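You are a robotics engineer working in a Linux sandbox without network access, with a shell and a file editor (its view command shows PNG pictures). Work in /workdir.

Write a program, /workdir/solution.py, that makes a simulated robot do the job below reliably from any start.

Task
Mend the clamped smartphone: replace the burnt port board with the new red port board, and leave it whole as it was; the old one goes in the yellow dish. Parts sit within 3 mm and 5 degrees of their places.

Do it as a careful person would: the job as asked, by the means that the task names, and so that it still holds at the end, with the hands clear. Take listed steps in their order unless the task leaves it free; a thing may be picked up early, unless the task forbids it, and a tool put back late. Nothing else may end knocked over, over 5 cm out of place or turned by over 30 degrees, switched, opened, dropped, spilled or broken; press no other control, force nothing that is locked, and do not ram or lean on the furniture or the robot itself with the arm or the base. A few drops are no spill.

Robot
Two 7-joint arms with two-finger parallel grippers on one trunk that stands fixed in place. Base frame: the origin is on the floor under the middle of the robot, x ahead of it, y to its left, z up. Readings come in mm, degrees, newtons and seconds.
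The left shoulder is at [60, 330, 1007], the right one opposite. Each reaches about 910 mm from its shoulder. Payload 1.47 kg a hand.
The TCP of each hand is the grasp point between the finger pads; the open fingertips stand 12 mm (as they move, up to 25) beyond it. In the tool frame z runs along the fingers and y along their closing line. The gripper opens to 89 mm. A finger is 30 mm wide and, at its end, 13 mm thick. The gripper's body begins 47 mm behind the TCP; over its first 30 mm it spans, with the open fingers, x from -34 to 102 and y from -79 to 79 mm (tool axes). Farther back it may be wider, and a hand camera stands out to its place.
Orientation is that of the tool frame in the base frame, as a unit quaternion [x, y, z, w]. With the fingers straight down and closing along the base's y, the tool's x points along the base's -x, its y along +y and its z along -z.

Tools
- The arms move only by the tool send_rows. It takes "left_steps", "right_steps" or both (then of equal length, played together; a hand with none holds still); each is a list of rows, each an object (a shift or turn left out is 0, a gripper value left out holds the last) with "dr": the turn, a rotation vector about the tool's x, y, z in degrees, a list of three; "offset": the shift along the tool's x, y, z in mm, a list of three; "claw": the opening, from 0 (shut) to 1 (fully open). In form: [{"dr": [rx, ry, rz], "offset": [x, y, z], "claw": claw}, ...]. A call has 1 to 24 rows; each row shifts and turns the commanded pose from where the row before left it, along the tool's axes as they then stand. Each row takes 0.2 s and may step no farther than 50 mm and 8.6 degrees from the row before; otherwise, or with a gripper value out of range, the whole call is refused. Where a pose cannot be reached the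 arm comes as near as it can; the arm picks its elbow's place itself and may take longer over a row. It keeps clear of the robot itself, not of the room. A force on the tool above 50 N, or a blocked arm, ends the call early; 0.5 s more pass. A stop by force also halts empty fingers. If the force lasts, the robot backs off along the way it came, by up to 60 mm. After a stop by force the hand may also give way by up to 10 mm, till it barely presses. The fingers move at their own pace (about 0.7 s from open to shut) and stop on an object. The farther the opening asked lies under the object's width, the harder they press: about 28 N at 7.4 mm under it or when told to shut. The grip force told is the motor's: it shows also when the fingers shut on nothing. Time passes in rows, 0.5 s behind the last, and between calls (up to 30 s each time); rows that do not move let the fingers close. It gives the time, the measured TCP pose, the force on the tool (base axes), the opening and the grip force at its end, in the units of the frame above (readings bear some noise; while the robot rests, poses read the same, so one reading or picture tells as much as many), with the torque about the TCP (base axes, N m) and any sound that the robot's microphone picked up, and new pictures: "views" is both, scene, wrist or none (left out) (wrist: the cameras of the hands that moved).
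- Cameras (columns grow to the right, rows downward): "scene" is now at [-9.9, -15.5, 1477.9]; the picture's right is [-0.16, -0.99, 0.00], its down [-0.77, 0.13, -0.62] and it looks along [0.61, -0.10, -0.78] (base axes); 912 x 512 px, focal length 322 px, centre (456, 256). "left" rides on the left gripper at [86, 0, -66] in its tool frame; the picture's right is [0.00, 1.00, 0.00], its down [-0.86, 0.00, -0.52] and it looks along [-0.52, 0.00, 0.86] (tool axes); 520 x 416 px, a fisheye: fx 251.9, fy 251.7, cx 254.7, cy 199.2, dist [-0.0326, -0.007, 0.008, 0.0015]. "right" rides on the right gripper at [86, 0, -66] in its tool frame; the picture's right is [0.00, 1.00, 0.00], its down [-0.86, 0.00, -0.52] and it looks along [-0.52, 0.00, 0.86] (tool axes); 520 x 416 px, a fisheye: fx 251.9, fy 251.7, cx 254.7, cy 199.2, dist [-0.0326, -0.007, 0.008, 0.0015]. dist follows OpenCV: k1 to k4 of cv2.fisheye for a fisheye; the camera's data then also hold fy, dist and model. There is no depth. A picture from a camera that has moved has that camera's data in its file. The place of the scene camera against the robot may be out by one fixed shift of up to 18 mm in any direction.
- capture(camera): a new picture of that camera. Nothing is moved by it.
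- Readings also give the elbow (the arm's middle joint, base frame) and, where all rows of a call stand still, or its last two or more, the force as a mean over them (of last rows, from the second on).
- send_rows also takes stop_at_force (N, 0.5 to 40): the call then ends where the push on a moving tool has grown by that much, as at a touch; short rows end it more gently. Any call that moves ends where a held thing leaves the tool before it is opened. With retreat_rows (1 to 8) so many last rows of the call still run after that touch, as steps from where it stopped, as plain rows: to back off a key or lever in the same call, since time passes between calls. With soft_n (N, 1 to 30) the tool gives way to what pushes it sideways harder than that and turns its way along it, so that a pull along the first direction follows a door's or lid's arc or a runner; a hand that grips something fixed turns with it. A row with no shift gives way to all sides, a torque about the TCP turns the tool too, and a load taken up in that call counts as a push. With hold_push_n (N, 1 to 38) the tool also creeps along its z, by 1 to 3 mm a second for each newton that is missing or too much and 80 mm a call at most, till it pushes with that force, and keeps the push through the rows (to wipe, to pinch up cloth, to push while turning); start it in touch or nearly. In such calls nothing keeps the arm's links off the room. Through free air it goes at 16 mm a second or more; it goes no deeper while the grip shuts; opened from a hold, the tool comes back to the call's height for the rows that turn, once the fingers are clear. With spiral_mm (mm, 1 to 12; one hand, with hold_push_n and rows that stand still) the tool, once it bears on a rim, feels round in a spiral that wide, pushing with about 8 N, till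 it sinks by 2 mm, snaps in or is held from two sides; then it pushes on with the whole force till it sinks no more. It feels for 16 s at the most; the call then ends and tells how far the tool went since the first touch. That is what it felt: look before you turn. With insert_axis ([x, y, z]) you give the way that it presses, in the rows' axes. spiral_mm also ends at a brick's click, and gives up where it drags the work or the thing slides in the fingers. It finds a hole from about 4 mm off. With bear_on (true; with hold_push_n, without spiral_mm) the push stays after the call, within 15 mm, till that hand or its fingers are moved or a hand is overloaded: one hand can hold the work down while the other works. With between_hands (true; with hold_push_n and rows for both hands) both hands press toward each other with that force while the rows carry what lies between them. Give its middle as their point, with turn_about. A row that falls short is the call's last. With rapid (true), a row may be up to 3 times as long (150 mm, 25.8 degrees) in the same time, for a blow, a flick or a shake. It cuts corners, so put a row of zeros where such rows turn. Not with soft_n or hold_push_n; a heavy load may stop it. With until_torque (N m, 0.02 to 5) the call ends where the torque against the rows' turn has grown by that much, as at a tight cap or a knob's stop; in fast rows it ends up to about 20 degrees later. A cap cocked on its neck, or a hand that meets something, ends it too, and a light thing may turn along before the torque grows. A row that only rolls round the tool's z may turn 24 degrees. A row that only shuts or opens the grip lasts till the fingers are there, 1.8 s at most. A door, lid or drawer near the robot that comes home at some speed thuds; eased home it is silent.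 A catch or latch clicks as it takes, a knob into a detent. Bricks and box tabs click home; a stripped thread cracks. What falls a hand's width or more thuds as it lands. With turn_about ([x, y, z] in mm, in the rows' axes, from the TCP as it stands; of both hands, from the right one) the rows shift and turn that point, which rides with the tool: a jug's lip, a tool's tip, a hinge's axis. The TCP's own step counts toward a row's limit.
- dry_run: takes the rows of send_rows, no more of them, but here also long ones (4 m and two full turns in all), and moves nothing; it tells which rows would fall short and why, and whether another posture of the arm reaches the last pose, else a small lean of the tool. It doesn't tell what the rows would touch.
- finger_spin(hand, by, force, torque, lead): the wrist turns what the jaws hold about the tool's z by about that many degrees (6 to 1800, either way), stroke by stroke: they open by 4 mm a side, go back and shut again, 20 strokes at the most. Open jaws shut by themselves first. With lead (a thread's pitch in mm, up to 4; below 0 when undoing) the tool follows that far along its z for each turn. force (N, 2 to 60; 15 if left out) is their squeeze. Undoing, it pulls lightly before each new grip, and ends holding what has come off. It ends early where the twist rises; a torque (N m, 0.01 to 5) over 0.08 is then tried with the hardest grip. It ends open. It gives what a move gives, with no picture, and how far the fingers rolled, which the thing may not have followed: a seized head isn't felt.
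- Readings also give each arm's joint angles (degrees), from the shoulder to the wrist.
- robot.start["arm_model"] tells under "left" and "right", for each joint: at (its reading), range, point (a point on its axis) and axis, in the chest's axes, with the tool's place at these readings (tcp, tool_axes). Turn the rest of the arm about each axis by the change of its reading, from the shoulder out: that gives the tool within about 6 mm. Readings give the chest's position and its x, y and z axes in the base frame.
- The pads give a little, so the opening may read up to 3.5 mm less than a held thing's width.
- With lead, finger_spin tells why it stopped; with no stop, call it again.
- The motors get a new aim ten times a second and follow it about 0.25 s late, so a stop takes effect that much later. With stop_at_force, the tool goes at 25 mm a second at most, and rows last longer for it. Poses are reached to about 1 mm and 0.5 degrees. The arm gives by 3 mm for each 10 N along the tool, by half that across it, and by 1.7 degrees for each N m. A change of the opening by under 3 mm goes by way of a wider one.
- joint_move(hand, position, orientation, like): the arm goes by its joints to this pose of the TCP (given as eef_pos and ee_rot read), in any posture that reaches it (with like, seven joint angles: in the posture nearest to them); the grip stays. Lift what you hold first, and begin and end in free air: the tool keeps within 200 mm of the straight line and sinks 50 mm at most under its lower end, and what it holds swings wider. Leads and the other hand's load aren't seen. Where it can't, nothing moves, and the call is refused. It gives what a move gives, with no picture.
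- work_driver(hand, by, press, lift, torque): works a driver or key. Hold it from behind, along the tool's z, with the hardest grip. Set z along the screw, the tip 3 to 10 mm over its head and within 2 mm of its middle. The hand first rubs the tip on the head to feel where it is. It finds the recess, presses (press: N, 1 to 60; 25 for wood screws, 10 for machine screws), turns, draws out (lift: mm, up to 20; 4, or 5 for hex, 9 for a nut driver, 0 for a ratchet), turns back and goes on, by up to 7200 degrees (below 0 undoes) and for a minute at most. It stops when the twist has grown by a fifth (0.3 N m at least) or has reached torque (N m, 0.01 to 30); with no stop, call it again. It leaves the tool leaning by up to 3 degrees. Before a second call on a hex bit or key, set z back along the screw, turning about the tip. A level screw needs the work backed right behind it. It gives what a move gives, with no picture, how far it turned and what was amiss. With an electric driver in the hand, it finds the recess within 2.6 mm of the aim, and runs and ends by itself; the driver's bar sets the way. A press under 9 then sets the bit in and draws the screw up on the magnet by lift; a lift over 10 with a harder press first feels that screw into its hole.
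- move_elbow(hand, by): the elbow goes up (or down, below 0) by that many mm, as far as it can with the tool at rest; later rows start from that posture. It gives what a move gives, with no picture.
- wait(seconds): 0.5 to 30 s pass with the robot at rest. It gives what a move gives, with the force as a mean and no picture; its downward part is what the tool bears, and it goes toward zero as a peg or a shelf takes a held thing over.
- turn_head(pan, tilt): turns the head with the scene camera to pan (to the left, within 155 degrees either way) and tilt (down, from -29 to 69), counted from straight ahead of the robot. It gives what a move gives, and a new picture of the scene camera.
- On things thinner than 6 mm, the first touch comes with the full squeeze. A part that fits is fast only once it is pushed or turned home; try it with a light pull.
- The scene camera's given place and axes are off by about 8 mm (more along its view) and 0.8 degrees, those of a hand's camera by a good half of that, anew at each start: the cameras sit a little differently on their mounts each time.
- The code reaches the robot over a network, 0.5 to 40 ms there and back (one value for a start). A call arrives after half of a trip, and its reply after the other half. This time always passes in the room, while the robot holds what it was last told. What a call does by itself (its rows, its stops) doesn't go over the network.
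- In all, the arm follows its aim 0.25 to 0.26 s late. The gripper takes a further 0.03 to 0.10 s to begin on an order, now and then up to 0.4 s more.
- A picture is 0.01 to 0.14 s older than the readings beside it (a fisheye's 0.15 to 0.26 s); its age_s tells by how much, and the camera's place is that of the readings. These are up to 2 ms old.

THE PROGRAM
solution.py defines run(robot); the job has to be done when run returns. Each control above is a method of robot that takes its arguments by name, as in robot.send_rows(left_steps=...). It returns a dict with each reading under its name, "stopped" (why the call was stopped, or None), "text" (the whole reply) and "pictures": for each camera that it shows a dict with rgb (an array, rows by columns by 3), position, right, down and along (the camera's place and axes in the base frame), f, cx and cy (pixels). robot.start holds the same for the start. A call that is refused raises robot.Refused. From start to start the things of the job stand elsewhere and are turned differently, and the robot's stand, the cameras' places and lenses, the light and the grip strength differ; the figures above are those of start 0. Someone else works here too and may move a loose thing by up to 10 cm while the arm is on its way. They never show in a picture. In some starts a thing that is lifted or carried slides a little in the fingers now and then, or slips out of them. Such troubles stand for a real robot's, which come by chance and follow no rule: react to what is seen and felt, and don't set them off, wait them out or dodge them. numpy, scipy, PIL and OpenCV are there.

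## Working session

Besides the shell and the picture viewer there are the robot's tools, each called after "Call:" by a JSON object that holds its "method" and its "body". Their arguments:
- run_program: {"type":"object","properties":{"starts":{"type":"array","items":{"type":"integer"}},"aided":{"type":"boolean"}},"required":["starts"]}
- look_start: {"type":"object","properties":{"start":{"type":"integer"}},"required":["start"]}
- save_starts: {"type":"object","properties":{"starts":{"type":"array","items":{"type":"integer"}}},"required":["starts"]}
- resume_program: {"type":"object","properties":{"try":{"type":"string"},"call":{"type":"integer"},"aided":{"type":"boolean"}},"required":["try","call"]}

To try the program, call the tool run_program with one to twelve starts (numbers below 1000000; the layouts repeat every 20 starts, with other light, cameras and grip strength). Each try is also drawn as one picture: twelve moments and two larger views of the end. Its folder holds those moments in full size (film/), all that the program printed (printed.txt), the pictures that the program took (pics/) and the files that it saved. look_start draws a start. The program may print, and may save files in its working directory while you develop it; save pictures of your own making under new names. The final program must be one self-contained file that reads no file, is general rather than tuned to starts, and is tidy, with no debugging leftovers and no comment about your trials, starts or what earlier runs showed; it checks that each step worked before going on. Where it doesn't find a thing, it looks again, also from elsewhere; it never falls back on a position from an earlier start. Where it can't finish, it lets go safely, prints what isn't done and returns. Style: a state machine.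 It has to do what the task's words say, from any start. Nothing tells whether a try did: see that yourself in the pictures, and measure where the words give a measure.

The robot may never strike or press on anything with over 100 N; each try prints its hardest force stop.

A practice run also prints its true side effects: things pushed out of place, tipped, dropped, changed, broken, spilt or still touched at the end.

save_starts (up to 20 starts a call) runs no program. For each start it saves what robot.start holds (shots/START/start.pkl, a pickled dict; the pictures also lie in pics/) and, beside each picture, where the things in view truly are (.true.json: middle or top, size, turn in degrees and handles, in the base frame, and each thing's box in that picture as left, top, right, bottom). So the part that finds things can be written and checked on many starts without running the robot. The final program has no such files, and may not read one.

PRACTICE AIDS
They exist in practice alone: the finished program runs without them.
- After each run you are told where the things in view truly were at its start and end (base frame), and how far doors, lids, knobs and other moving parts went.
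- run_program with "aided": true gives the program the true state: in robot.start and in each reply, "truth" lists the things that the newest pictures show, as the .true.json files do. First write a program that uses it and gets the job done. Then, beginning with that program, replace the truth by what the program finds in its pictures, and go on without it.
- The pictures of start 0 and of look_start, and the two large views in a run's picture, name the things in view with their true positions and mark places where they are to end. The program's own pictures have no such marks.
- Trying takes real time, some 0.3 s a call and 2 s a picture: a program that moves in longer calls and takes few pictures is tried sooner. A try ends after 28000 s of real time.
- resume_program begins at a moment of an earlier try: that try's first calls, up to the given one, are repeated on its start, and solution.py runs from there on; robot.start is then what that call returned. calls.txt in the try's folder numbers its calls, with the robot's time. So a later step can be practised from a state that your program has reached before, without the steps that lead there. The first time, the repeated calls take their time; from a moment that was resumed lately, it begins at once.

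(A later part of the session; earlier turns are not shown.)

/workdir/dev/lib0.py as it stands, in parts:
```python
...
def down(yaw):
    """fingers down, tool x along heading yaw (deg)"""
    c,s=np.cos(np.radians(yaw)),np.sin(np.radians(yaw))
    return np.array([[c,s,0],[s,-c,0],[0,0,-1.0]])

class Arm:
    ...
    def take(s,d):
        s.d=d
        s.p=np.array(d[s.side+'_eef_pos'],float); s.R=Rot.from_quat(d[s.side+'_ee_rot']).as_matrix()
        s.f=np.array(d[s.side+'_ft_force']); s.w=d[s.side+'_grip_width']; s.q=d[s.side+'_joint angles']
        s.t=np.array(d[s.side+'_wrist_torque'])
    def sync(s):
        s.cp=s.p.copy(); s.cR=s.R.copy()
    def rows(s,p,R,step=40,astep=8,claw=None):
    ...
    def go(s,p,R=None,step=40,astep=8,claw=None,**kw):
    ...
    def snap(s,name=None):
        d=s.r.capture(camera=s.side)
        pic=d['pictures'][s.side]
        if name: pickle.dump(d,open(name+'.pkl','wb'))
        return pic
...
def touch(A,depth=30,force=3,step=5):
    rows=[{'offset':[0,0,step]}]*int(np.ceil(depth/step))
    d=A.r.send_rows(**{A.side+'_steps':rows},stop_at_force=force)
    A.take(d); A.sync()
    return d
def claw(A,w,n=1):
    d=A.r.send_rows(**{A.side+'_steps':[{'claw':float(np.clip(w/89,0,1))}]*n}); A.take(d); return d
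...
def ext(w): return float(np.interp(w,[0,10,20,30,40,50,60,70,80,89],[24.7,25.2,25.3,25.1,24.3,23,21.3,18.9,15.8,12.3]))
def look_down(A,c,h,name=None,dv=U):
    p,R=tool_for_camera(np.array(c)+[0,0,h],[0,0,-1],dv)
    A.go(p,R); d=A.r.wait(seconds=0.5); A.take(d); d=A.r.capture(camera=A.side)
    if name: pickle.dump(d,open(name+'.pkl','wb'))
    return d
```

```bash
cd /workdir; cat runs/006_start0/printed.txt | cut -c1-220 | head -24; ls runs/006_start0/pics/*.png
```

```text
 left p [495.   43.9 850.6] err [0.  0.9 0.6] rerr [ 0.    0.   -0.03] f [ 0.6 -0.1 -0.2] t [-0.02  0.02 -0.01] w 75.9 gf 0.1 q [84.4, 30.0, -56.7, 113.1, 31.2, 53.7, -123.1] time 4.9
 left p [495.4  43.3 826.1] err [ 0.4  0.3 -0.2] rerr [ 0.04 -0.11 -0.03] f [ 0.4 -0.5 -0.4] t [ 0.01 -0.01  0.01] w 75.9 gf 0.1 q [82.2, 32.2, -53.6, 113.8, 33.5, 50.9, -124.5] time 6.0
grip left p [495.4  43.3 826.4] err [0.4 0.3 0.1] rerr [ 0.11  0.04 -0.03] f [-1.  -0.4 -0.7] t [-0.02 -0.02  0.  ] w 59.9 gf 26.0 q [82.2, 32.1, -53.7, 113.8, 33.5, 50.8, -124.5] time 7.1
lift left p [495.3  43.3 826.4] err [ 0.3  0.3 -1.4] rerr [ 0.15 -0.06 -0.03] f [ 0.9 -0.5 -2.8] t [-0.05 -0.03 -0.04] w 59.9 gf 25.6 q [82.2, 32.1, -53.6, 113.8, 33.4, 50.8, -124.4] time 7.9
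lift left p [494.4  43.2 829.5] err [-0.6  0.2  0.2] rerr [ 0.15 -0.06 -0.03] f [ 0.6 -0.6 -0.2] t [ 0.02 -0.02 -0.02] w 59.9 gf 25.9 q [82.6, 31.6, -54.0, 114.0, 33.0, 51.0, -124.1] time 8.6
lift left p [494.4  43.3 830.4] err [-0.6  0.3 -0.4] rerr [ 0.15 -0.06 -0.03] f [ 0.3 -0.5 -0.1] t [-0.02  0.    0.01] w 59.9 gf 26.0 q [82.6, 31.5, -54.1, 113.9, 32.9, 51.2, -124.1] time 9.3
lift left p [495.1  43.  832.1] err [ 0.1  0.  -0.2] rerr [ 0.15 -0.06 -0.03] f [0.6 0.9 0.1] t [0.01 0.02 0.  ] w 59.9 gf 25.6 q [82.6, 31.4, -54.2, 113.7, 32.7, 51.4, -123.9] time 10.0
lift left p [495.1  43.3 833.9] err [0.1 0.3 0.1] rerr [ 0.15 -0.06 -0.03] f [-0.2  0.4  0.1] t [-0.02  0.   -0.04] w 59.9 gf 26.2 q [82.8, 31.2, -54.3, 113.7, 32.4, 51.5, -123.8] time 10.7
lift left p [495.1  43.  835. ] err [ 0.1  0.  -0.3] rerr [ 0.15 -0.06 -0.03] f [ 0.1 -1.1  0.2] t [ 0.01  0.01 -0.04] w 59.9 gf 26.4 q [82.8, 31.1, -54.4, 113.7, 32.3, 51.7, -123.7] time 11.5
 left p [493.6  44.3 894.9] err [-1.4  1.3 -0.4] rerr [ 0.11  0.04 -0.03] f [-0.1 -0.5  0.5] t [-0.02  0.    0.01] w 59.9 gf 26.3 q [87.3, 25.2, -60.3, 111.1, 25.7, 58.4, -119.6] time 12.4
    {'name': 'red port board', 'centre': [578.0, -41.0, 794.0], 'size': [46.0, 17.0, 4.0], 'yaw': -26.0, 'tilt': 0, 'foot_top_z': [792.0, 796.0]}
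    {'name': 'speaker module', 'centre': [461.0, 8.0, 806.0], 'size': [53.0, 21.0, 5.0], 'yaw': -45.0, 'tilt': 0, 'foot_top_z': [804.0, 808.0]}
    {'name': 'back shell', 'centre': [493.0, 44.0, 876.0], 'size': [60.0, 126.0, 9.0], 'yaw': -45.0, 'tilt': 0, 'foot_top_z': [871.0, 880.0]}
    {'name': 'board rest', 'centre': [578.0, -41.0, 786.0], 'size': [70.0, 50.0, 12.0], 'yaw': -26.0, 'tilt': 0, 'foot_top_z': [780.0, 792.0]}
    {'name': 'precision screwdriver', 'centre': [831.0, 47.0, 788.0], 'size': [126.0, 11.0, 11.0], 'yaw': 39.0, 'tilt': 0, 'foot_top_z': [782.0, 794.0]}
    {'name': 'charging board', 'centre': [845.0, -59.0, 788.0], 'size': [68.0, 18.0, 3.0], 'yaw': -37.0, 'tilt': 0, 'foot_top_z': [786.0, 789.0]}
    {'name': 'fitted battery', 'centre': [877.0, -16.0, 788.0], 'size': [63.0, 79.0, 4.0], 'yaw': -37.0, 'tilt': 0, 'foot_top_z': [786.0, 790.0]}
    {'name': 'open phone', 'centre': [884.0, -7.0, 787.0], 'size': [74.0, 153.0, 7.0], 'yaw': -37.0, 'tilt': 0, 'foot_top_z': [783.0, 790.0]}
put left p [403.6 134.8 804.1] err [0. 0. 0.] rerr [0. 0. 0.] f [-0.1  0.2  0.6] t [-0.01  0.01  0.02] w 59.9 gf 26.5 q [135.0, -11.7, -107.0, 143.5, -19.9, 34.6, -90.6] time 17.0
    {'name': 'red port board', 'centre': [578.0, -41.0, 794.0], 'size': [46.0, 17.0, 4.0], 'yaw': -26.0, 'tilt': 0, 'foot_top_z': [792.0, 796.0]}
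    {'name': 'speaker module', 'centre': [461.0, 8.0, 806.0], 'size': [53.0, 21.0, 5.0], 'yaw': -45.0, 'tilt': 0, 'foot_top_z': [804.0, 808.0]}
    {'name': 'pouch battery', 'centre': [490.0, 38.0, 807.0], 'size': [46.0, 72.0, 6.0], 'yaw': -45.0, 'tilt': 0, 'foot_top_z': [804.0, 809.0]}
    {'name': 'aerial frame', 'centre': [524.0, 72.0, 807.0], 'size': [53.0, 34.0, 6.0], 'yaw': -45.0, 'tilt': 0, 'foot_top_z': [804.0, 810.0]}
    {'name': 'back shell', 'centre': [403.0, 134.0, 784.0], 'size': [60.0, 126.0, 9.0], 'yaw': -45.0, 'tilt': 0, 'foot_top_z': [780.0, 789.0]}
runs/006_start0/pics/000_left.png
runs/006_start0/pics/000_right.png
runs/006_start0/pics/000_scene.png
runs/006_start0/pics/006_left.png
runs/006_start0/pics/008_left.png
runs/006_start0/pics/017_left.png
runs/006_start0/pics/028_left.png
runs/006_start0/pics/031_left.png
runs/006_start0/pics/036_left.png
runs/006_start0/pics/039_left.png
runs/006_start0/pics/042_left.png
runs/006_start0/pics/046_left.png
```

```bash
cd /workdir; cat > dev/mont.py <<'EOF'
import sys
from PIL import Image
# usage: mont.py out cols scale crop(l,t,r,b or -) files...
out,cols,sc,crop=sys.argv[1],int(sys.argv[2]),float(sys.argv[3]),sys.argv[4]
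ims=[Image.open(f).convert('RGB') for f in sys.argv[5:]]
if crop!='-': ims=[i.crop(tuple(map(int,crop.split(',')))) for i in ims]
ims=[i.resize((int(i.width*sc),int(i.height*sc)),Image.LANCZOS) for i in ims]
w=max(i.width for i in ims);h=max(i.height for i in ims)
W=Image.new('RGB',(w*cols,h*((len(ims)+cols-1)//cols)))
for k,i in enumerate(ims): W.paste(i,((k%cols)*w,(k//cols)*h))
W.save(out)
EOF
P=runs/006_start0/pics; python3 dev/mont.py pics/a.png 3 2.6 130,40,380,380 $P/031_left.png $P/039_left.png $P/042_left.png
```

```text
(no output)
```

View /workdir/pics/a.png

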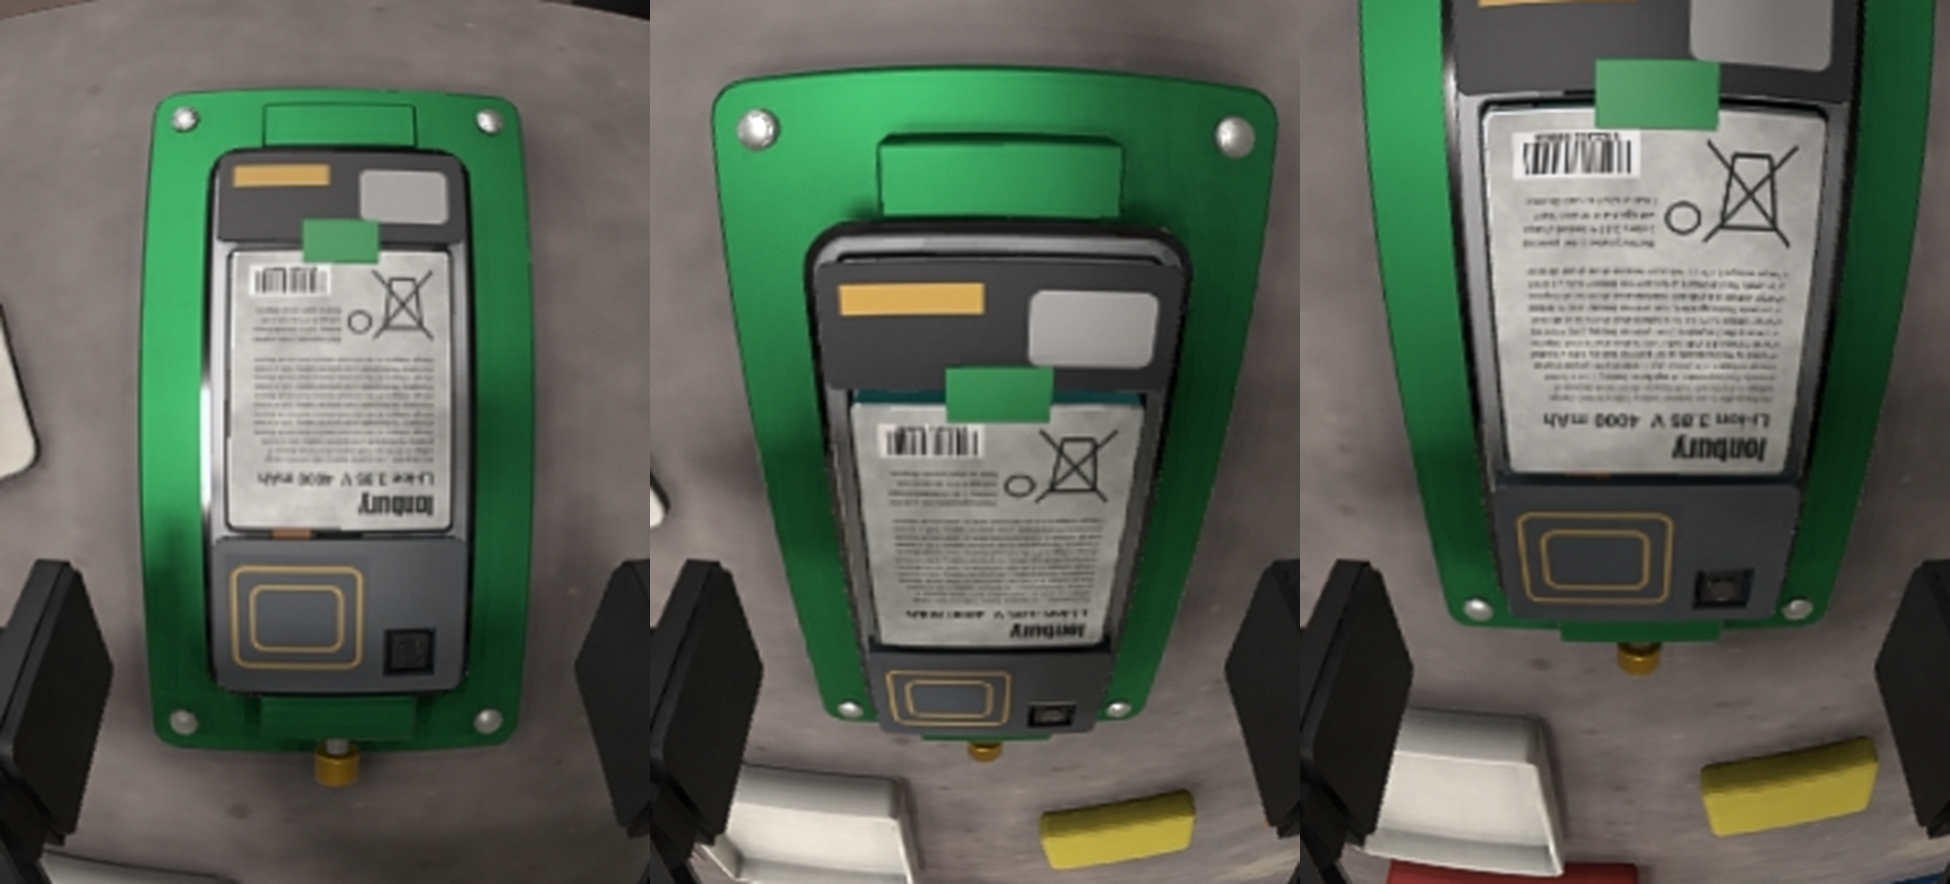

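```bash
cd /workdir; cat >> dev/lib0.py <<'EOF'
PARTS=('shell','aerial','pouch','speaker','port board')
def showp(d):
    for t in d.get('truth',[]):
        if 'centre' in t and any(k in t['name'] for k in PARTS): print('   ',t['name'],t['centre'],t['size'],t['yaw'],t['tilt'],t['foot_top_z'])
def st(A,tag):
    snd=[l for l in A.d['text'].split('\n') if 'sound' in l or 'heard' in l or 'click' in l]
    print(f'{tag:10s} p',A.p,'e',np.round(A.p-A.cp,1),'f',A.f,'t',A.t,'w',A.w,'gf',A.d[A.side+'_grasp_force'],A.d['stopped'] or '',snd or '')
def take_out(L,c,w,spot,name):
    L.go(c+Z*870,down(225),claw=(w+6)/89)
    L.go(c+Z*(813+ext(w+6))); touch(L,20,2,2); st(L,name+' rim'); print('  tip z',L.p[2]-ext(w+6))
    L.go(L.cp+Z*(ext(w)-ext(w+6)+0.5)); claw(L,w-10); st(L,'grip'); L.snap(name+'_grip')
    for i in range(4):
        L.go(L.cp+Z*2); st(L,'lift')
    L.go(L.cp+Z*40); d=L.r.capture(camera='left'); showp(d)
    L.go(spot+Z*870); L.go(spot+Z*815); touch(L,30,2,2); st(L,'put')
    claw(L,w+8); L.go(spot+Z*880); claw(L,89)
EOF
cat > dev/e5.py <<'EOF'
def run(robot):
    L=Arm(robot,'left')
    c=np.array([495,43,0.])
    for u,w,spot,name in ((41,53,c-V*205+U*60,'aerial'),(-5,46,c-V*205-U*20,'battery'),(-49,53,c-V*110+U*110,'speaker')):
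        take_out(L,c+U*u,w,spot,name)
        d=look_down(L,c+Z*805,135,name+'_top'); showp(d)
        L.go(c+Z*900,down(225))
        for k,off in enumerate((0,45,110)):
            L.go(c+U*off+Z*830); robot.wait(seconds=.5); L.snap(f'{name}_near{k}')
        L.go(c+Z*900)
EOF
cat dev/lib0.py dev/e5.py > solution.py
```

```text
(no output)
```

Call:
{"method": "resume_program", "body": {"try": "runs/006_start0", "call": 41, "aided": true}}

```text
start 0: the program ran to its end; ended at 126 s after 96 calls; force stops 0; side effects: none; picture: runs/007_start0/film.png
truly, at the start (base frame, mm): red port board middle [578.0, -41.0, 794.0], turned -26.0 degrees; back shell middle [495.0, 43.0, 807.0], turned -45.0 degrees; yellow dish top [651.0, -134.0, 784.0], turned -45.0 degrees; felt cleaning pad middle [587.0, 220.0, 788.0]; board rest middle [578.0, -41.0, 786.0], turned -26.0 degrees; white parts tray middle [693.0, 128.0, 790.0], turned -45.0 degrees; yellow dish middle [651.0, -134.0, 791.0], turned -45.0 degrees; steel tweezers middle [768.0, 81.0, 784.0], turned 50.0 degrees; tweezer leg middle [756.0, 71.0, 784.0], turned to -0.0 degrees (shut 0.0, open 4.0)
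truly, at the end (base frame, mm): red port board middle [578.0, -41.0, 794.0], turned -26.0 degrees; speaker module middle [494.0, 198.0, 782.0], turned -45.0 degrees; pouch battery middle [335.0, 174.0, 783.0], turned -45.0 degrees; aerial frame middle [394.0, 232.0, 783.0], turned -45.0 degrees; back shell middle [403.0, 134.0, 784.0], turned -45.0 degrees; burnt port board middle [460.0, 8.0, 805.0], turned -45.0 degrees; yellow dish top [651.0, -134.0, 784.0], turned -45.0 degrees; board rest middle [578.0, -41.0, 786.0], turned -26.0 degrees; felt cleaning pad middle [587.0, 220.0, 788.0]; white parts tray middle [693.0, 128.0, 790.0], turned -45.0 degrees; yellow dish middle [651.0, -134.0, 791.0], turned -45.0 degrees; steel tweezers middle [768.0, 81.0, 784.0], turned 50.0 degrees; tweezer leg middle [756.0, 71.0, 784.0], turned to -0.0 degrees (shut 0.0, open 4.0); precision screwdriver middle [831.0, 47.0, 788.0], turned 39.0 degrees; charging board middle [845.0, -59.0, 788.0], turned -37.0 degrees; red scrap tray middle [799.0, 262.0, 800.0], turned -45.0 degrees
truly, parts that move: tweezer leg turns from 0 (shut) to 4 (open) degrees: -0 at the start, -0 to -0 on the way, -0 at the end
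 along as the tool got 
    red port board [578.0, -41.0, 794.0] [46.0, 17.0, 4.0] -26.0 0 [792.0, 796.0]
    speaker module [461.0, 8.0, 806.0] [53.0, 21.0, 5.0] -45.0 0 [804.0, 808.0]
    pouch battery [335.0, 174.0, 783.0] [46.0, 72.0, 6.0] -45.0 0 [780.0, 786.0]
    aerial frame [394.0, 232.0, 783.0] [53.0, 34.0, 6.0] -45.0 0 [780.0, 786.0]
    back shell [403.0, 134.0, 784.0] [60.0, 126.0, 9.0] -45.0 0 [780.0, 789.0]
speaker rim p [461.8   8.2 823.2] e [0. 0. 0.] f [-0.7  0.1  0.1] t [-0.02  0.03  0.04] w 58.9 gf 0.6 stopped in row 8 (left hand): the force on the tool changed by as much as was asked; the commanded pose now lies on the row's line, as far along as the tool got 
  tip z 801.73
grip       p [461.3   8.6 825.8] e [-0.5  0.4  1.1] f [-1.1  0.5  2.1] t [ 0.06  0.06 -0.01] w 52.9 gf 25.9  ['heard: pop']
lift       p [461.    7.6 826.8] e [-0.8 -0.6  0.1] f [ 0.6 -0.6 -0.9] t [-0.01  0.02  0.01] w 52.9 gf 26.1  
lift       p [461.    8.1 828. ] e [-0.8 -0.1 -0.7] f [-0.3  0.6  0.1] t [-0.02  0.02 -0.03] w 52.9 gf 25.7  
lift       p [461.    8.2 830.7] e [-0.8  0.  -0. ] f [-0.4  0.2 -0.5] t [-0.01 -0.02 -0.02] w 52.9 gf 26.3  
lift       p [461.3   8.2 831.7] e [-0.5  0.  -1. ] f [0.2 1.7 0.1] t [ 0.   -0.01  0.01] w 52.9 gf 25.7  
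    red port board [578.0, -41.0, 794.0] [46.0, 17.0, 4.0] -26.0 0 [792.0, 796.0]
    speaker module [461.0, 7.0, 852.0] [53.0, 21.0, 5.0] -45.0 0 [850.0, 855.0]
    pouch battery [335.0, 174.0, 783.0] [46.0, 72.0, 6.0] -45.0 0 [780.0, 786.0]
    aerial frame [394.0, 232.0, 783.0] [53.0, 34.0, 6.0] -45.0 0 [780.0, 786.0]
    back shell [403.0, 134.0, 784.0] [60.0, 126.0, 9.0] -45.0 0 [780.0, 789.0]
    burnt port board [460.0, 8.0, 805.0] [46.0, 17.0, 4.0] -45.0 0 [804.0, 807.0]
put        p [494.  198.6 802.5] e [0. 0. 0.] f [-0.2  0.2  0.4] t [-0.02  0.02  0.01] w 52.9 gf 25.8 stopped in row 8 (left hand): the force on the tool changed by as much as was asked; the commanded pose now lies on the row's line, as far along as the tool got 
    red port board [578.0, -41.0, 794.0] [46.0, 17.0, 4.0] -26.0 0 [792.0, 796.0]
    speaker module [494.0, 198.0, 782.0] [53.0, 21.0, 5.0] -45.0 0 [780.0, 785.0]
    pouch battery [335.0, 174.0, 783.0] [46.0, 72.0, 6.0] -45.0 0 [780.0, 786.0]
    aerial frame [394.0, 232.0, 783.0] [53.0, 34.0, 6.0] -45.0 0 [780.0, 786.0]
    back shell [403.0, 134.0, 784.0] [60.0, 126.0, 9.0] -45.0 0 [780.0, 789.0]
    burnt port board [460.0, 8.0, 805.0] [46.0, 17.0, 4.0] -45.0 0 [804.0, 807.0]
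```

```bash
cd /workdir; R=$(ls -d runs/* | tail -1); cat $R/printed.txt | cut -c1-220; ls $R/pics/*.png | tr '\n' ' '
```

```text
aerial rim p [524.4  70.9 823.5] e [0. 0. 0.] f [-0.7  0.7  0.1] t [0.03 0.02 0.  ] w 58.6 gf 0.1 stopped in row 8 (left hand): the force on the tool changed by as much as was asked; the commanded pose now lies on the ro
  tip z 802.03
grip       p [524.1  71.3 825.6] e [-0.3  0.4  0.6] f [-2.1  2.   2.5] t [ 0.07  0.   -0.02] w 52.4 gf 26.4  ['heard: pop']
lift       p [524.4  71.1 825.8] e [ 0.   0.2 -1.2] f [-1.3  1.4  0. ] t [-0.03  0.05  0.04] w 52.4 gf 26.0  
lift       p [524.3  70.8 829.3] e [-0.1 -0.1  0.3] f [0.2 0.5 0.2] t [-0.01 -0.03  0.02] w 52.4 gf 26.8  
lift       p [524.5  70.9 830.4] e [ 0.1  0.  -0.6] f [ 0.3 -0.5 -0.3] t [ 0.02  0.01 -0.02] w 52.4 gf 26.6  
lift       p [524.4  70.8 832.5] e [ 0.  -0.1 -0.5] f [-0.6  0.   0. ] t [-0.05  0.01  0.01] w 52.4 gf 26.9  
    red port board [578.0, -41.0, 794.0] [46.0, 17.0, 4.0] -26.0 0 [792.0, 796.0]
    speaker module [461.0, 8.0, 806.0] [53.0, 21.0, 5.0] -45.0 0 [804.0, 808.0]
    pouch battery [490.0, 38.0, 807.0] [46.0, 72.0, 6.0] -45.0 0 [804.0, 809.0]
    aerial frame [524.0, 71.0, 853.0] [53.0, 34.0, 6.0] -45.0 0 [850.0, 856.0]
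    back shell [403.0, 134.0, 784.0] [60.0, 126.0, 9.0] -45.0 0 [780.0, 789.0]
put        p [393.7 232.2 802.5] e [0. 0. 0.] f [0.  0.6 0.1] t [0.05 0.01 0.03] w 52.4 gf 26.7 stopped in row 8 (left hand): the force on the tool changed by as much as was asked; the commanded pose now lies on the row'
    red port board [578.0, -41.0, 794.0] [46.0, 17.0, 4.0] -26.0 0 [792.0, 796.0]
    speaker module [461.0, 8.0, 806.0] [53.0, 21.0, 5.0] -45.0 0 [804.0, 808.0]
    pouch battery [490.0, 38.0, 807.0] [46.0, 72.0, 6.0] -45.0 0 [804.0, 809.0]
    aerial frame [394.0, 232.0, 783.0] [53.0, 34.0, 6.0] -45.0 0 [780.0, 786.0]
    back shell [403.0, 134.0, 784.0] [60.0, 126.0, 9.0] -45.0 0 [780.0, 789.0]
battery rim p [490.9  37.9 826.1] e [0. 0. 0.] f [ 0.5 -0.3  0.6] t [ 0.03  0.   -0.01] w 51.9 gf 0.9 stopped in row 7 (left hand): the force on the tool changed by as much as was asked; the commanded pose now lies on th
  tip z 803.44
grip       p [490.7  38.2 828.3] e [-0.2  0.3  0.8] f [-0.6  0.8  2. ] t [ 0.01  0.01 -0.04] w 45.7 gf 26.6  ['heard: pop']
lift       p [490.5  38.3 829.6] e [-0.4  0.4  0.1] f [-0.3  0.9 -0.2] t [-0.01 -0.03 -0.03] w 45.7 gf 26.3  
lift       p [491.2  38.9 832.3] e [0.3 1.  0.8] f [-0.5  0.   0. ] t [ 0.   -0.02  0.01] w 45.7 gf 26.4  
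lift       p [491.3  38.8 833.1] e [ 0.4  0.9 -0.4] f [ 0.7 -0.6  0.1] t [ 0.02  0.   -0.03] w 45.7 gf 26.8  
lift       p [491.   38.8 835.5] e [0.1 0.9 0. ] f [-0.2  0.4 -1. ] t [0.01 0.02 0.  ] w 45.7 gf 26.5  
    red port board [578.0, -41.0, 794.0] [46.0, 17.0, 4.0] -26.0 0 [792.0, 796.0]
    speaker module [461.0, 8.0, 806.0] [53.0, 21.0, 5.0] -45.0 0 [804.0, 808.0]
    pouch battery [491.0, 38.0, 853.0] [46.0, 72.0, 6.0] -45.0 0 [850.0, 856.0]
    aerial frame [394.0, 232.0, 783.0] [53.0, 34.0, 6.0] -45.0 0 [780.0, 786.0]
    back shell [403.0, 134.0, 784.0] [60.0, 126.0, 9.0] -45.0 0 [780.0, 789.0]
put        p [335.8 174.1 804.7] e [0. 0. 0.] f [-0.4 -0.5  0.3] t [ 0.03 -0.01  0.01] w 45.7 gf 27.0 stopped in row 7 (left hand): the force on the tool changed by as much as was asked; the commanded pose now lies on th
    red port board [578.0, -41.0, 794.0] [46.0, 17.0, 4.0] -26.0 0 [792.0, 796.0]
    speaker module [461.0, 8.0, 806.0] [53.0, 21.0, 5.0] -45.0 0 [804.0, 808.0]
    pouch battery [335.0, 174.0, 783.0] [46.0, 72.0, 6.0] -45.0 0 [780.0, 786.0]
    aerial frame [394.0, 232.0, 783.0] [53.0, 34.0, 6.0] -45.0 0 [780.0, 786.0]
    back shell [403.0, 134.0, 784.0] [60.0, 126.0, 9.0] -45.0 0 [780.0, 789.0]
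speaker rim p [461.8   8.2 823.2] e [0. 0. 0.] f [-0.7  0.1  0.1] t [-0.02  0.03  0.04] w 58.9 gf 0.6 stopped in row 8 (left hand): the force on the tool changed by as much as was asked; the commanded pose now lies on th
  tip z 801.73
grip       p [461.3   8.6 825.8] e [-0.5  0.4  1.1] f [-1.1  0.5  2.1] t [ 0.06  0.06 -0.01] w 52.9 gf 25.9  ['heard: pop']
lift       p [461.    7.6 826.8] e [-0.8 -0.6  0.1] f [ 0.6 -0.6 -0.9] t [-0.01  0.02  0.01] w 52.9 gf 26.1  
lift       p [461.    8.1 828. ] e [-0.8 -0.1 -0.7] f [-0.3  0.6  0.1] t [-0.02  0.02 -0.03] w 52.9 gf 25.7  
lift       p [461.    8.2 830.7] e [-0.8  0.  -0. ] f [-0.4  0.2 -0.5] t [-0.01 -0.02 -0.02] w 52.9 gf 26.3  
lift       p [461.3   8.2 831.7] e [-0.5  0.  -1. ] f [0.2 1.7 0.1] t [ 0.   -0.01  0.01] w 52.9 gf 25.7  
    red port board [578.0, -41.0, 794.0] [46.0, 17.0, 4.0] -26.0 0 [792.0, 796.0]
    speaker module [461.0, 7.0, 852.0] [53.0, 21.0, 5.0] -45.0 0 [850.0, 855.0]
    pouch battery [335.0, 174.0, 783.0] [46.0, 72.0, 6.0] -45.0 0 [780.0, 786.0]
    aerial frame [394.0, 232.0, 783.0] [53.0, 34.0, 6.0] -45.0 0 [780.0, 786.0]
    back shell [403.0, 134.0, 784.0] [60.0, 126.0, 9.0] -45.0 0 [780.0, 789.0]
    burnt port board [460.0, 8.0, 805.0] [46.0, 17.0, 4.0] -45.0 0 [804.0, 807.0]
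put        p [494.  198.6 802.5] e [0. 0. 0.] f [-0.2  0.2  0.4] t [-0.02  0.02  0.01] w 52.9 gf 25.8 stopped in row 8 (left hand): the force on the tool changed by as much as was asked; the commanded pose now lies on th
    red port board [578.0, -41.0, 794.0] [46.0, 17.0, 4.0] -26.0 0 [792.0, 796.0]
    speaker module [494.0, 198.0, 782.0] [53.0, 21.0, 5.0] -45.0 0 [780.0, 785.0]
    pouch battery [335.0, 174.0, 783.0] [46.0, 72.0, 6.0] -45.0 0 [780.0, 786.0]
    aerial frame [394.0, 232.0, 783.0] [53.0, 34.0, 6.0] -45.0 0 [780.0, 786.0]
    back shell [403.0, 134.0, 784.0] [60.0, 126.0, 9.0] -45.0 0 [780.0, 789.0]
    burnt port board [460.0, 8.0, 805.0] [46.0, 17.0, 4.0] -45.0 0 [804.0, 807.0]
runs/007_start0/pics/055_left.png runs/007_start0/pics/062_left.png runs/007_start0/pics/072_left.png runs/007_start0/pics/077_left.png runs/007_start0/pics/080_left.png runs/007_start0/pics/084_left.png runs/007_start0/pics/092_left.png runs/007_start0/pics/099_left.png runs/007_start0/pics/110_left.png runs/007_start0/pics/115_left.png runs/007_start0/pics/118_left.png runs/007_start0/pics/121_left.png runs/007_start0/pics/130_left.png runs/007_start0/pics/136_left.png runs/007_start0/pics/147_left.png runs/007_start0/pics/152_left.png runs/007_start0/pics/155_left.png runs/007_start0/pics/158_left.png 
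```

```bash
cd /workdir; P=runs/007_start0/pics; python3 dev/mont.py pics/a.png 3 2.6 130,40,380,380 $P/072_left.png $P/110_left.png $P/147_left.png;  python3 dev/mont.py pics/b.png 3 2.4 120,0,390,330 $P/152_left.png $P/155_left.png $P/158_left.png
```

```text
(no output)
```

View /workdir/pics/a.png

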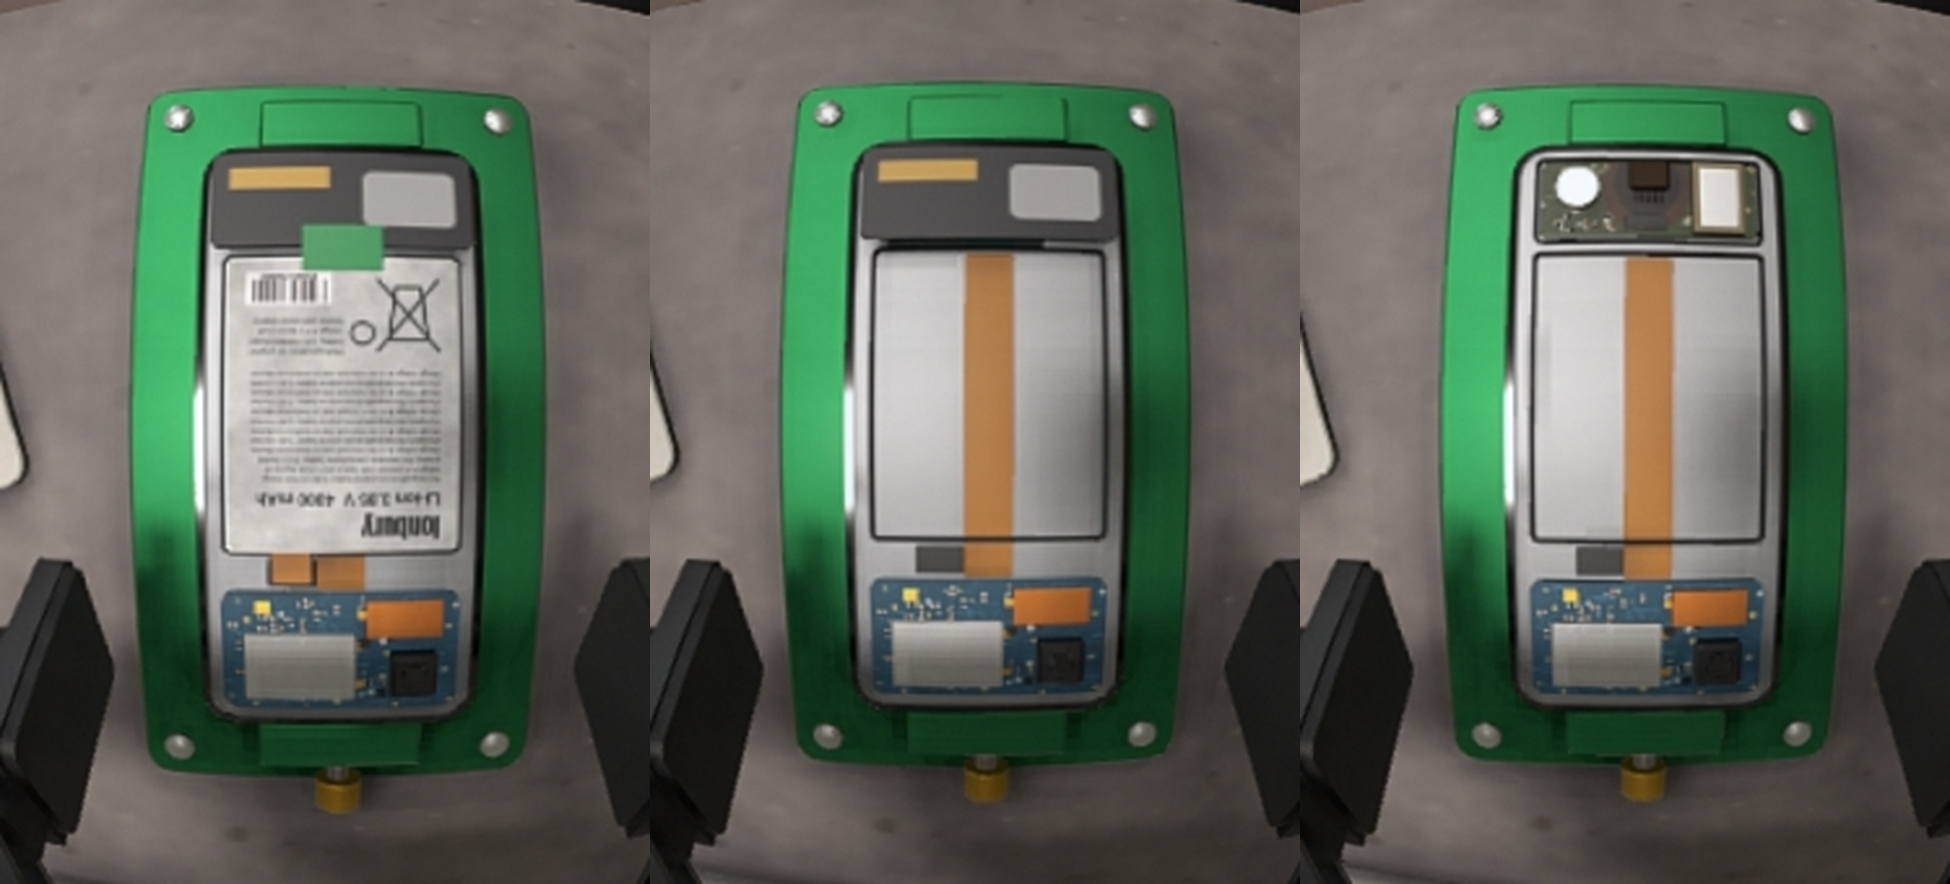

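View /workdir/pics/b.png

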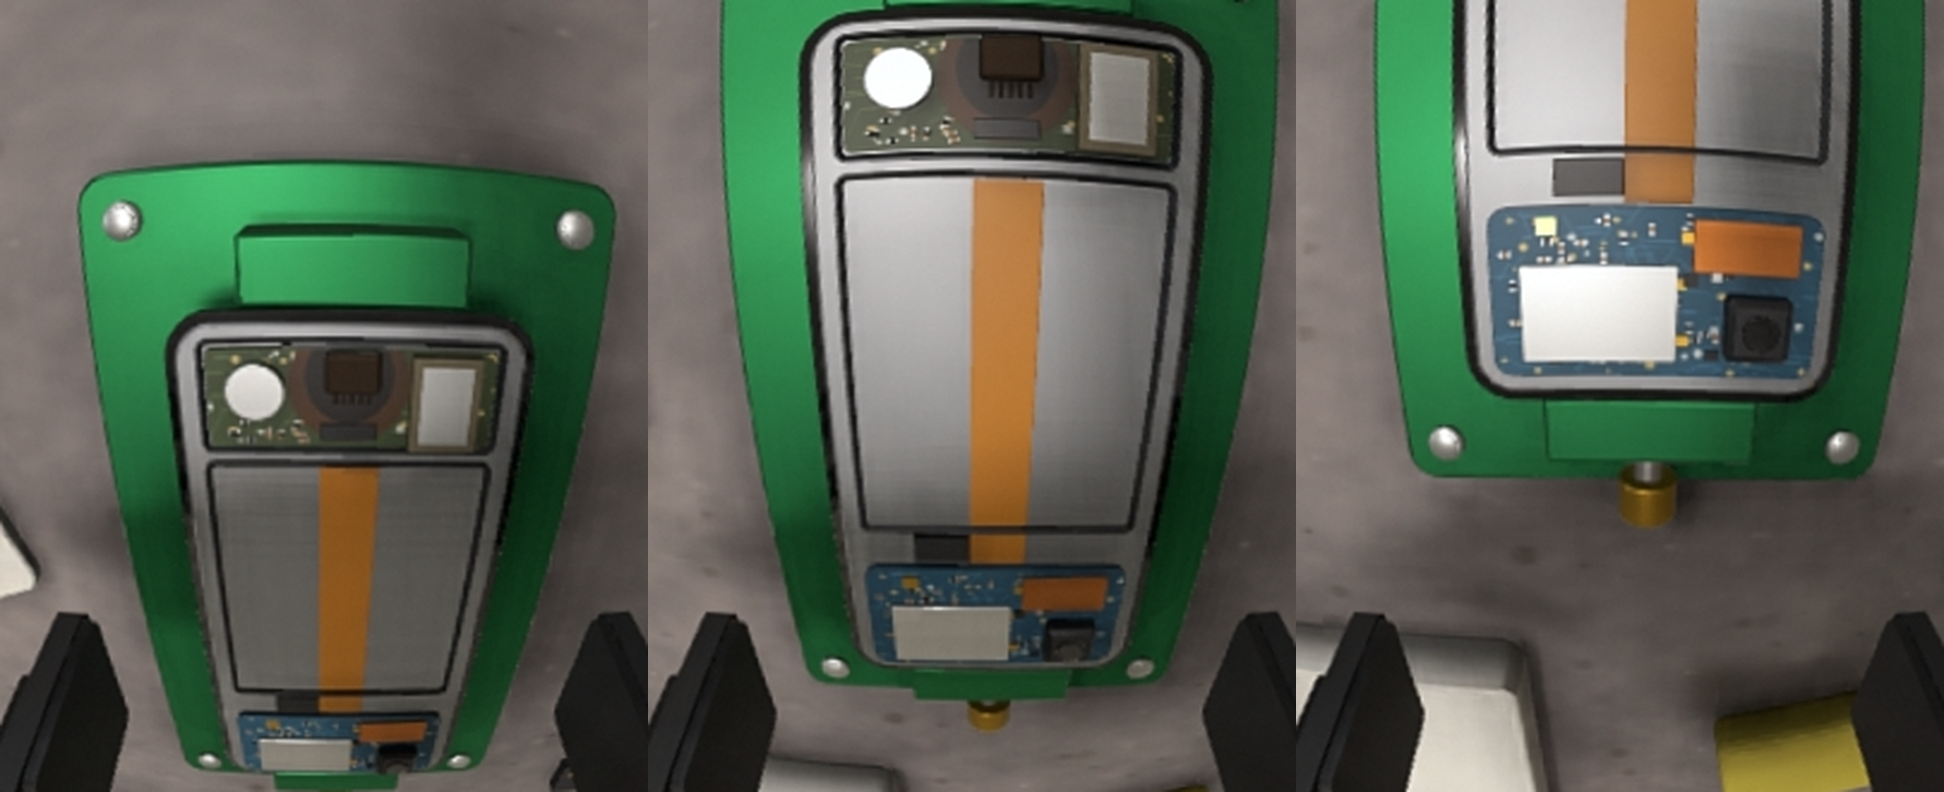

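```bash
cd /workdir; cat >> dev/lib0.py <<'EOF'
def st(A,tag):
    snd=[l for l in A.d['text'].split('\n') if 'heard' in l]
    print(f'{tag:10s} p',A.p,'e',np.round(A.p-A.cp,1),'f',A.f,'t',A.t[:2],'w',A.w,'gf',A.d[A.side+'_grasp_force'],(A.d['stopped'] or '')[:17],snd or '')
def pick(L,c,w,yaw,zs,name):
    L.go(c+Z*870,down(yaw),claw=(w+8)/89)
    L.go(c+Z*(zs+0.6+ext(w)),step=15); st(L,name); print('   tip',L.p[2]-ext(w))
    claw(L,w-10); st(L,'grip')
    L.go(L.cp+Z*4); st(L,'lift')
    L.go(L.cp+Z*40); d=L.r.capture(camera='left'); pickle.dump(d,open(name+'_held.pkl','wb'))
def put(L,c,w,name,zs=803.6):
    L.go(c+Z*870,down(225)); L.go(c+Z*(zs+8+ext(w)),step=15); st(L,name)
    touch(L,20,2,1); st(L,'touch'); print('   tip',L.p[2]-ext(w))
    for i in range(4):
        L.go(L.cp-Z*1); st(L,'push')
    L.go(L.cp+Z*4); st(L,'back')
    claw(L,w+8); st(L,'open'); L.go(L.cp+Z*40); d=L.r.capture(camera='left'); showp(d)
EOF
cat > dev/e6.py <<'EOF'
def run(robot):
    L=Arm(robot,'left')
    c=np.array([495,43,0.])
    pick(L,c-U*49.3,46,225,803.6,'burnt')
    dish=np.array([651,-134,0.])
    L.go(dish+Z*870); L.go(dish+Z*820); st(L,'dish'); touch(L,30,2,2); st(L,'put'); claw(L,52); L.go(L.cp+Z*60); showp(robot.capture(camera='left'))
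    b=np.array([578,-41,0.])
    claw(L,89)
    L.go(b+Z*900,down(244));
    for k,off in enumerate((0,60)):
        L.go(b+Z*830+off*U); robot.wait(seconds=.5); L.snap(f'red{k}')
    pick(L,b,46,244,792,'red')
    put(L,c-U*49.3,46,'red')
    look_down(L,c+Z*805,135,'red_top'); L.go(c+Z*900,down(225))
EOF
cat dev/lib0.py dev/e6.py > solution.py
```

```text
(no output)
```

Call:
{"method": "resume_program", "body": {"try": "runs/007_start0", "call": 137, "aided": true}}

```text
start 0: the program ran to its end; ended at 160 s after 41 calls; force stops 0; side effects: none; picture: runs/008_start0/film.png
truly, at the start (base frame, mm): red port board middle [578.0, -41.0, 794.0], turned -26.0 degrees; back shell middle [495.0, 43.0, 807.0], turned -45.0 degrees; yellow dish top [651.0, -134.0, 784.0], turned -45.0 degrees; felt cleaning pad middle [587.0, 220.0, 788.0]; board rest middle [578.0, -41.0, 786.0], turned -26.0 degrees; white parts tray middle [693.0, 128.0, 790.0], turned -45.0 degrees; yellow dish middle [651.0, -134.0, 791.0], turned -45.0 degrees; steel tweezers middle [768.0, 81.0, 784.0], turned 50.0 degrees; tweezer leg middle [756.0, 71.0, 784.0], turned to -0.0 degrees (shut 0.0, open 4.0)
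truly, at the end (base frame, mm): red port board middle [577.0, -41.0, 794.0], turned -26.0 degrees; speaker module middle [495.0, 199.0, 782.0], turned -45.0 degrees; pouch battery middle [336.0, 174.0, 783.0], turned -45.0 degrees; aerial frame middle [393.0, 232.0, 783.0], turned -45.0 degrees; back shell middle [403.0, 134.0, 784.0], turned -45.0 degrees; burnt port board middle [460.0, 8.0, 805.0], turned -45.0 degrees; yellow dish top [651.0, -134.0, 784.0], turned -45.0 degrees; board rest middle [578.0, -41.0, 786.0], turned -26.0 degrees; felt cleaning pad middle [587.0, 220.0, 788.0]; white parts tray middle [693.0, 128.0, 790.0], turned -45.0 degrees; yellow dish middle [651.0, -134.0, 791.0], turned -45.0 degrees; precision screwdriver middle [831.0, 47.0, 788.0], turned 39.0 degrees; charging board middle [845.0, -59.0, 788.0], turned -37.0 degrees; red scrap tray middle [799.0, 262.0, 800.0], turned -45.0 degrees; fitted battery middle [877.0, -16.0, 788.0], turned -37.0 degrees; open phone middle [884.0, -7.0, 787.0], turned -37.0 degrees
truly, parts that move: tweezer leg turns from 0 (shut) to 4 (open) degrees: -0 at the start, -0 to -0 on the way, -0 at the end
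.  -0.9  3.5] f [-2.   2.4  4.3] t [0.1  0.11] w 36.2 gf 1.9  
lift       p [462.3   6.9 833.5] e [ 2.2 -1.2  1.8] f [-0.1  0.3 -0.8] t [-0.02  0.03] w 36.1 gf 0.0  
dish       p [559.8 -64.  822.3] e [-91.2  70.    2.3] f [0.4 0.6 0.8] t [-0.02 -0.02] w 36.1 gf 0.1  
put        p [560.1 -66.1 809.3] e [0. 0. 0.] f [0.9 0.5 0.9] t [-0.03 -0.01] w 36.1 gf 0.1 stopped in row 9  
    red port board [578.0, -41.0, 794.0] [46.0, 17.0, 4.0] -28.0 0 [792.0, 796.0]
    speaker module [495.0, 199.0, 782.0] [53.0, 21.0, 5.0] -45.0 0 [780.0, 785.0]
    pouch battery [336.0, 174.0, 783.0] [46.0, 72.0, 6.0] -45.0 0 [780.0, 786.0]
    aerial frame [393.0, 232.0, 783.0] [53.0, 34.0, 6.0] -45.0 0 [780.0, 786.0]
    back shell [403.0, 134.0, 784.0] [60.0, 126.0, 9.0] -45.0 0 [780.0, 789.0]
    burnt port board [460.0, 8.0, 805.0] [46.0, 17.0, 4.0] -45.0 0 [804.0, 807.0]
red        p [578.4 -42.7 817. ] e [ 0.4 -1.7  0.9] f [-0.3  0.6 -0.2] t [-0.02  0.  ] w 53.8 gf 0.1  
   tip 793.48
grip       p [579.1 -42.7 819.5] e [ 1.1 -1.7  3.4] f [2.2 1.2 4. ] t [ 0.14 -0.06] w 36.2 gf 1.3  
lift       p [577.8 -42.1 820.3] e [-0.2 -1.1  0.2] f [-1.   0.2 -0.2] t [ 0.01 -0.02] w 36.2 gf 0.0  
red        p [459.    6.6 834.8] e [-1.1 -1.5 -0.3] f [ 0.1  0.3 -0.8] t [-0.03  0.  ] w 36.2 gf 0.1  
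touch      p [460.3   7.9 831.6] e [0. 0. 0.] f [0.5 1.  1. ] t [0.01 0.03] w 36.2 gf 0.3 stopped in row 6  
   tip 808.08
push       p [460.3   7.9 831.5] e [0.  0.  0.9] f [-0.1  0.5  1.8] t [0.   0.01] w 36.2 gf 0.5  
push       p [460.3   7.9 831.4] e [0.  0.  1.8] f [-0.5  1.1  3.9] t [ 0.06 -0.01] w 36.2 gf 0.1  
push       p [460.3   7.8 831.3] e [ 0.  -0.1  2.7] f [-1.1  1.9  6.5] t [0.07 0.06] w 36.2 gf 0.6  
push       p [460.4   7.8 831.3] e [ 0.1 -0.1  3.7] f [-1.2  2.2  7.5] t [0.06 0.07] w 36.4 gf 1.4  
back       p [460.3   7.9 831.5] e [ 0.   0.  -0.1] f [-0.3  1.   1.3] t [0.06 0.01] w 36.1 gf 0.1  
open       p [460.3   7.9 831.5] e [ 0.   0.  -0.1] f [-0.5 -0.2  0. ] t [0.03 0.03] w 54.1 gf 0.1  
    red port board [577.0, -41.0, 794.0] [46.0, 17.0, 4.0] -26.0 0 [792.0, 796.0]
    speaker module [495.0, 199.0, 782.0] [53.0, 21.0, 5.0] -45.0 0 [780.0, 785.0]
    pouch battery [336.0, 174.0, 783.0] [46.0, 72.0, 6.0] -45.0 0 [780.0, 786.0]
    aerial frame [393.0, 232.0, 783.0] [53.0, 34.0, 6.0] -45.0 0 [780.0, 786.0]
    back shell [403.0, 134.0, 784.0] [60.0, 126.0, 9.0] -45.0 0 [780.0, 789.0]
    burnt port board [460.0, 8.0, 805.0] [46.0, 17.0, 4.0] -45.0 0 [804.0, 807.0]
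```

```bash
cd /workdir; R=$(ls -d runs/* | tail -1); cat $R/printed.txt | cut -c1-220 | head -22; ls $R/pics/*.png | tr '\n' ' '; tail -1 $R/calls.txt
```

```text
burnt      p [461.    7.4 828.9] e [ 0.9 -0.7  1.2] f [-0.3 -0.4 -0.2] t [0.01 0.01] w 53.8 gf 0.1  
   tip 805.38
grip       p [461.1   7.2 831.2] e [ 1.  -0.9  3.5] f [-2.   2.4  4.3] t [0.1  0.11] w 36.2 gf 1.9  
lift       p [462.3   6.9 833.5] e [ 2.2 -1.2  1.8] f [-0.1  0.3 -0.8] t [-0.02  0.03] w 36.1 gf 0.0  
dish       p [559.8 -64.  822.3] e [-91.2  70.    2.3] f [0.4 0.6 0.8] t [-0.02 -0.02] w 36.1 gf 0.1  
put        p [560.1 -66.1 809.3] e [0. 0. 0.] f [0.9 0.5 0.9] t [-0.03 -0.01] w 36.1 gf 0.1 stopped in row 9  
    red port board [578.0, -41.0, 794.0] [46.0, 17.0, 4.0] -28.0 0 [792.0, 796.0]
    speaker module [495.0, 199.0, 782.0] [53.0, 21.0, 5.0] -45.0 0 [780.0, 785.0]
    pouch battery [336.0, 174.0, 783.0] [46.0, 72.0, 6.0] -45.0 0 [780.0, 786.0]
    aerial frame [393.0, 232.0, 783.0] [53.0, 34.0, 6.0] -45.0 0 [780.0, 786.0]
    back shell [403.0, 134.0, 784.0] [60.0, 126.0, 9.0] -45.0 0 [780.0, 789.0]
    burnt port board [460.0, 8.0, 805.0] [46.0, 17.0, 4.0] -45.0 0 [804.0, 807.0]
red        p [578.4 -42.7 817. ] e [ 0.4 -1.7  0.9] f [-0.3  0.6 -0.2] t [-0.02  0.  ] w 53.8 gf 0.1  
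   tip 793.48
grip       p [579.1 -42.7 819.5] e [ 1.1 -1.7  3.4] f [2.2 1.2 4. ] t [ 0.14 -0.06] w 36.2 gf 1.3  
lift       p [577.8 -42.1 820.3] e [-0.2 -1.1  0.2] f [-1.   0.2 -0.2] t [ 0.01 -0.02] w 36.2 gf 0.0  
red        p [459.    6.6 834.8] e [-1.1 -1.5 -0.3] f [ 0.1  0.3 -0.8] t [-0.03  0.  ] w 36.2 gf 0.1  
touch      p [460.3   7.9 831.6] e [0. 0. 0.] f [0.5 1.  1. ] t [0.01 0.03] w 36.2 gf 0.3 stopped in row 6  
   tip 808.08
push       p [460.3   7.9 831.5] e [0.  0.  0.9] f [-0.1  0.5  1.8] t [0.   0.01] w 36.2 gf 0.5  
push       p [460.3   7.9 831.4] e [0.  0.  1.8] f [-0.5  1.1  3.9] t [ 0.06 -0.01] w 36.2 gf 0.1  
push       p [460.3   7.8 831.3] e [ 0.  -0.1  2.7] f [-1.1  1.9  6.5] t [0.07 0.06] w 36.2 gf 0.6  
runs/008_start0/pics/168_left.png runs/008_start0/pics/175_left.png runs/008_start0/pics/181_left.png runs/008_start0/pics/184_left.png runs/008_start0/pics/191_left.png runs/008_start0/pics/203_left.png runs/008_start0/pics/206_left.png 178 160.4 s send_rows
```

```bash
cd /workdir; cat > dev/e7.py <<'EOF'
def tail(d): return ' | '.join(d['text'].split('\n')[19:])
def run(robot):
    L=Arm(robot,'left'); Rr=Arm(robot,'right')
    Rr.go([300,-350,1100])
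    c=np.array([495,43,0.])
    L.go(c+Z*880,down(225))
    # repeatability
    for i in range(6):
        d=robot.send_rows(left_steps=[{}]); L.take(d); st(L,'zero')
    for i in range(6):
        L.go(L.cp+[0.3,0,0]); st(L,'small')
    for i in range(3):
        d=robot.wait(seconds=1); L.take(d); st(L,'wait')
    for i in range(6):
        L.go(L.cp+Z*(20 if i%2==0 else -20)); st(L,'updown')
    dish=np.array([651,-134,880.])
    print(robot.dry_run(left_steps=L.rows(dish,L.cR,step=15))['text'])
    d=L.go(dish,step=15); st(L,'dish'); print(L.q,tail(d))
    d=robot.send_rows(left_steps=[{}]); L.take(d); st(L,'zero');print(tail(d))
    d=robot.wait(seconds=3); L.take(d); st(L,'wait')
    L.sync()
    L.go(c+Z*880); st(L,'back')
    d=L.go(dish,step=40); st(L,'dish'); print(L.q,tail(d))
EOF
cat dev/lib0.py dev/e7.py > solution.py
```

```text
(no output)
```

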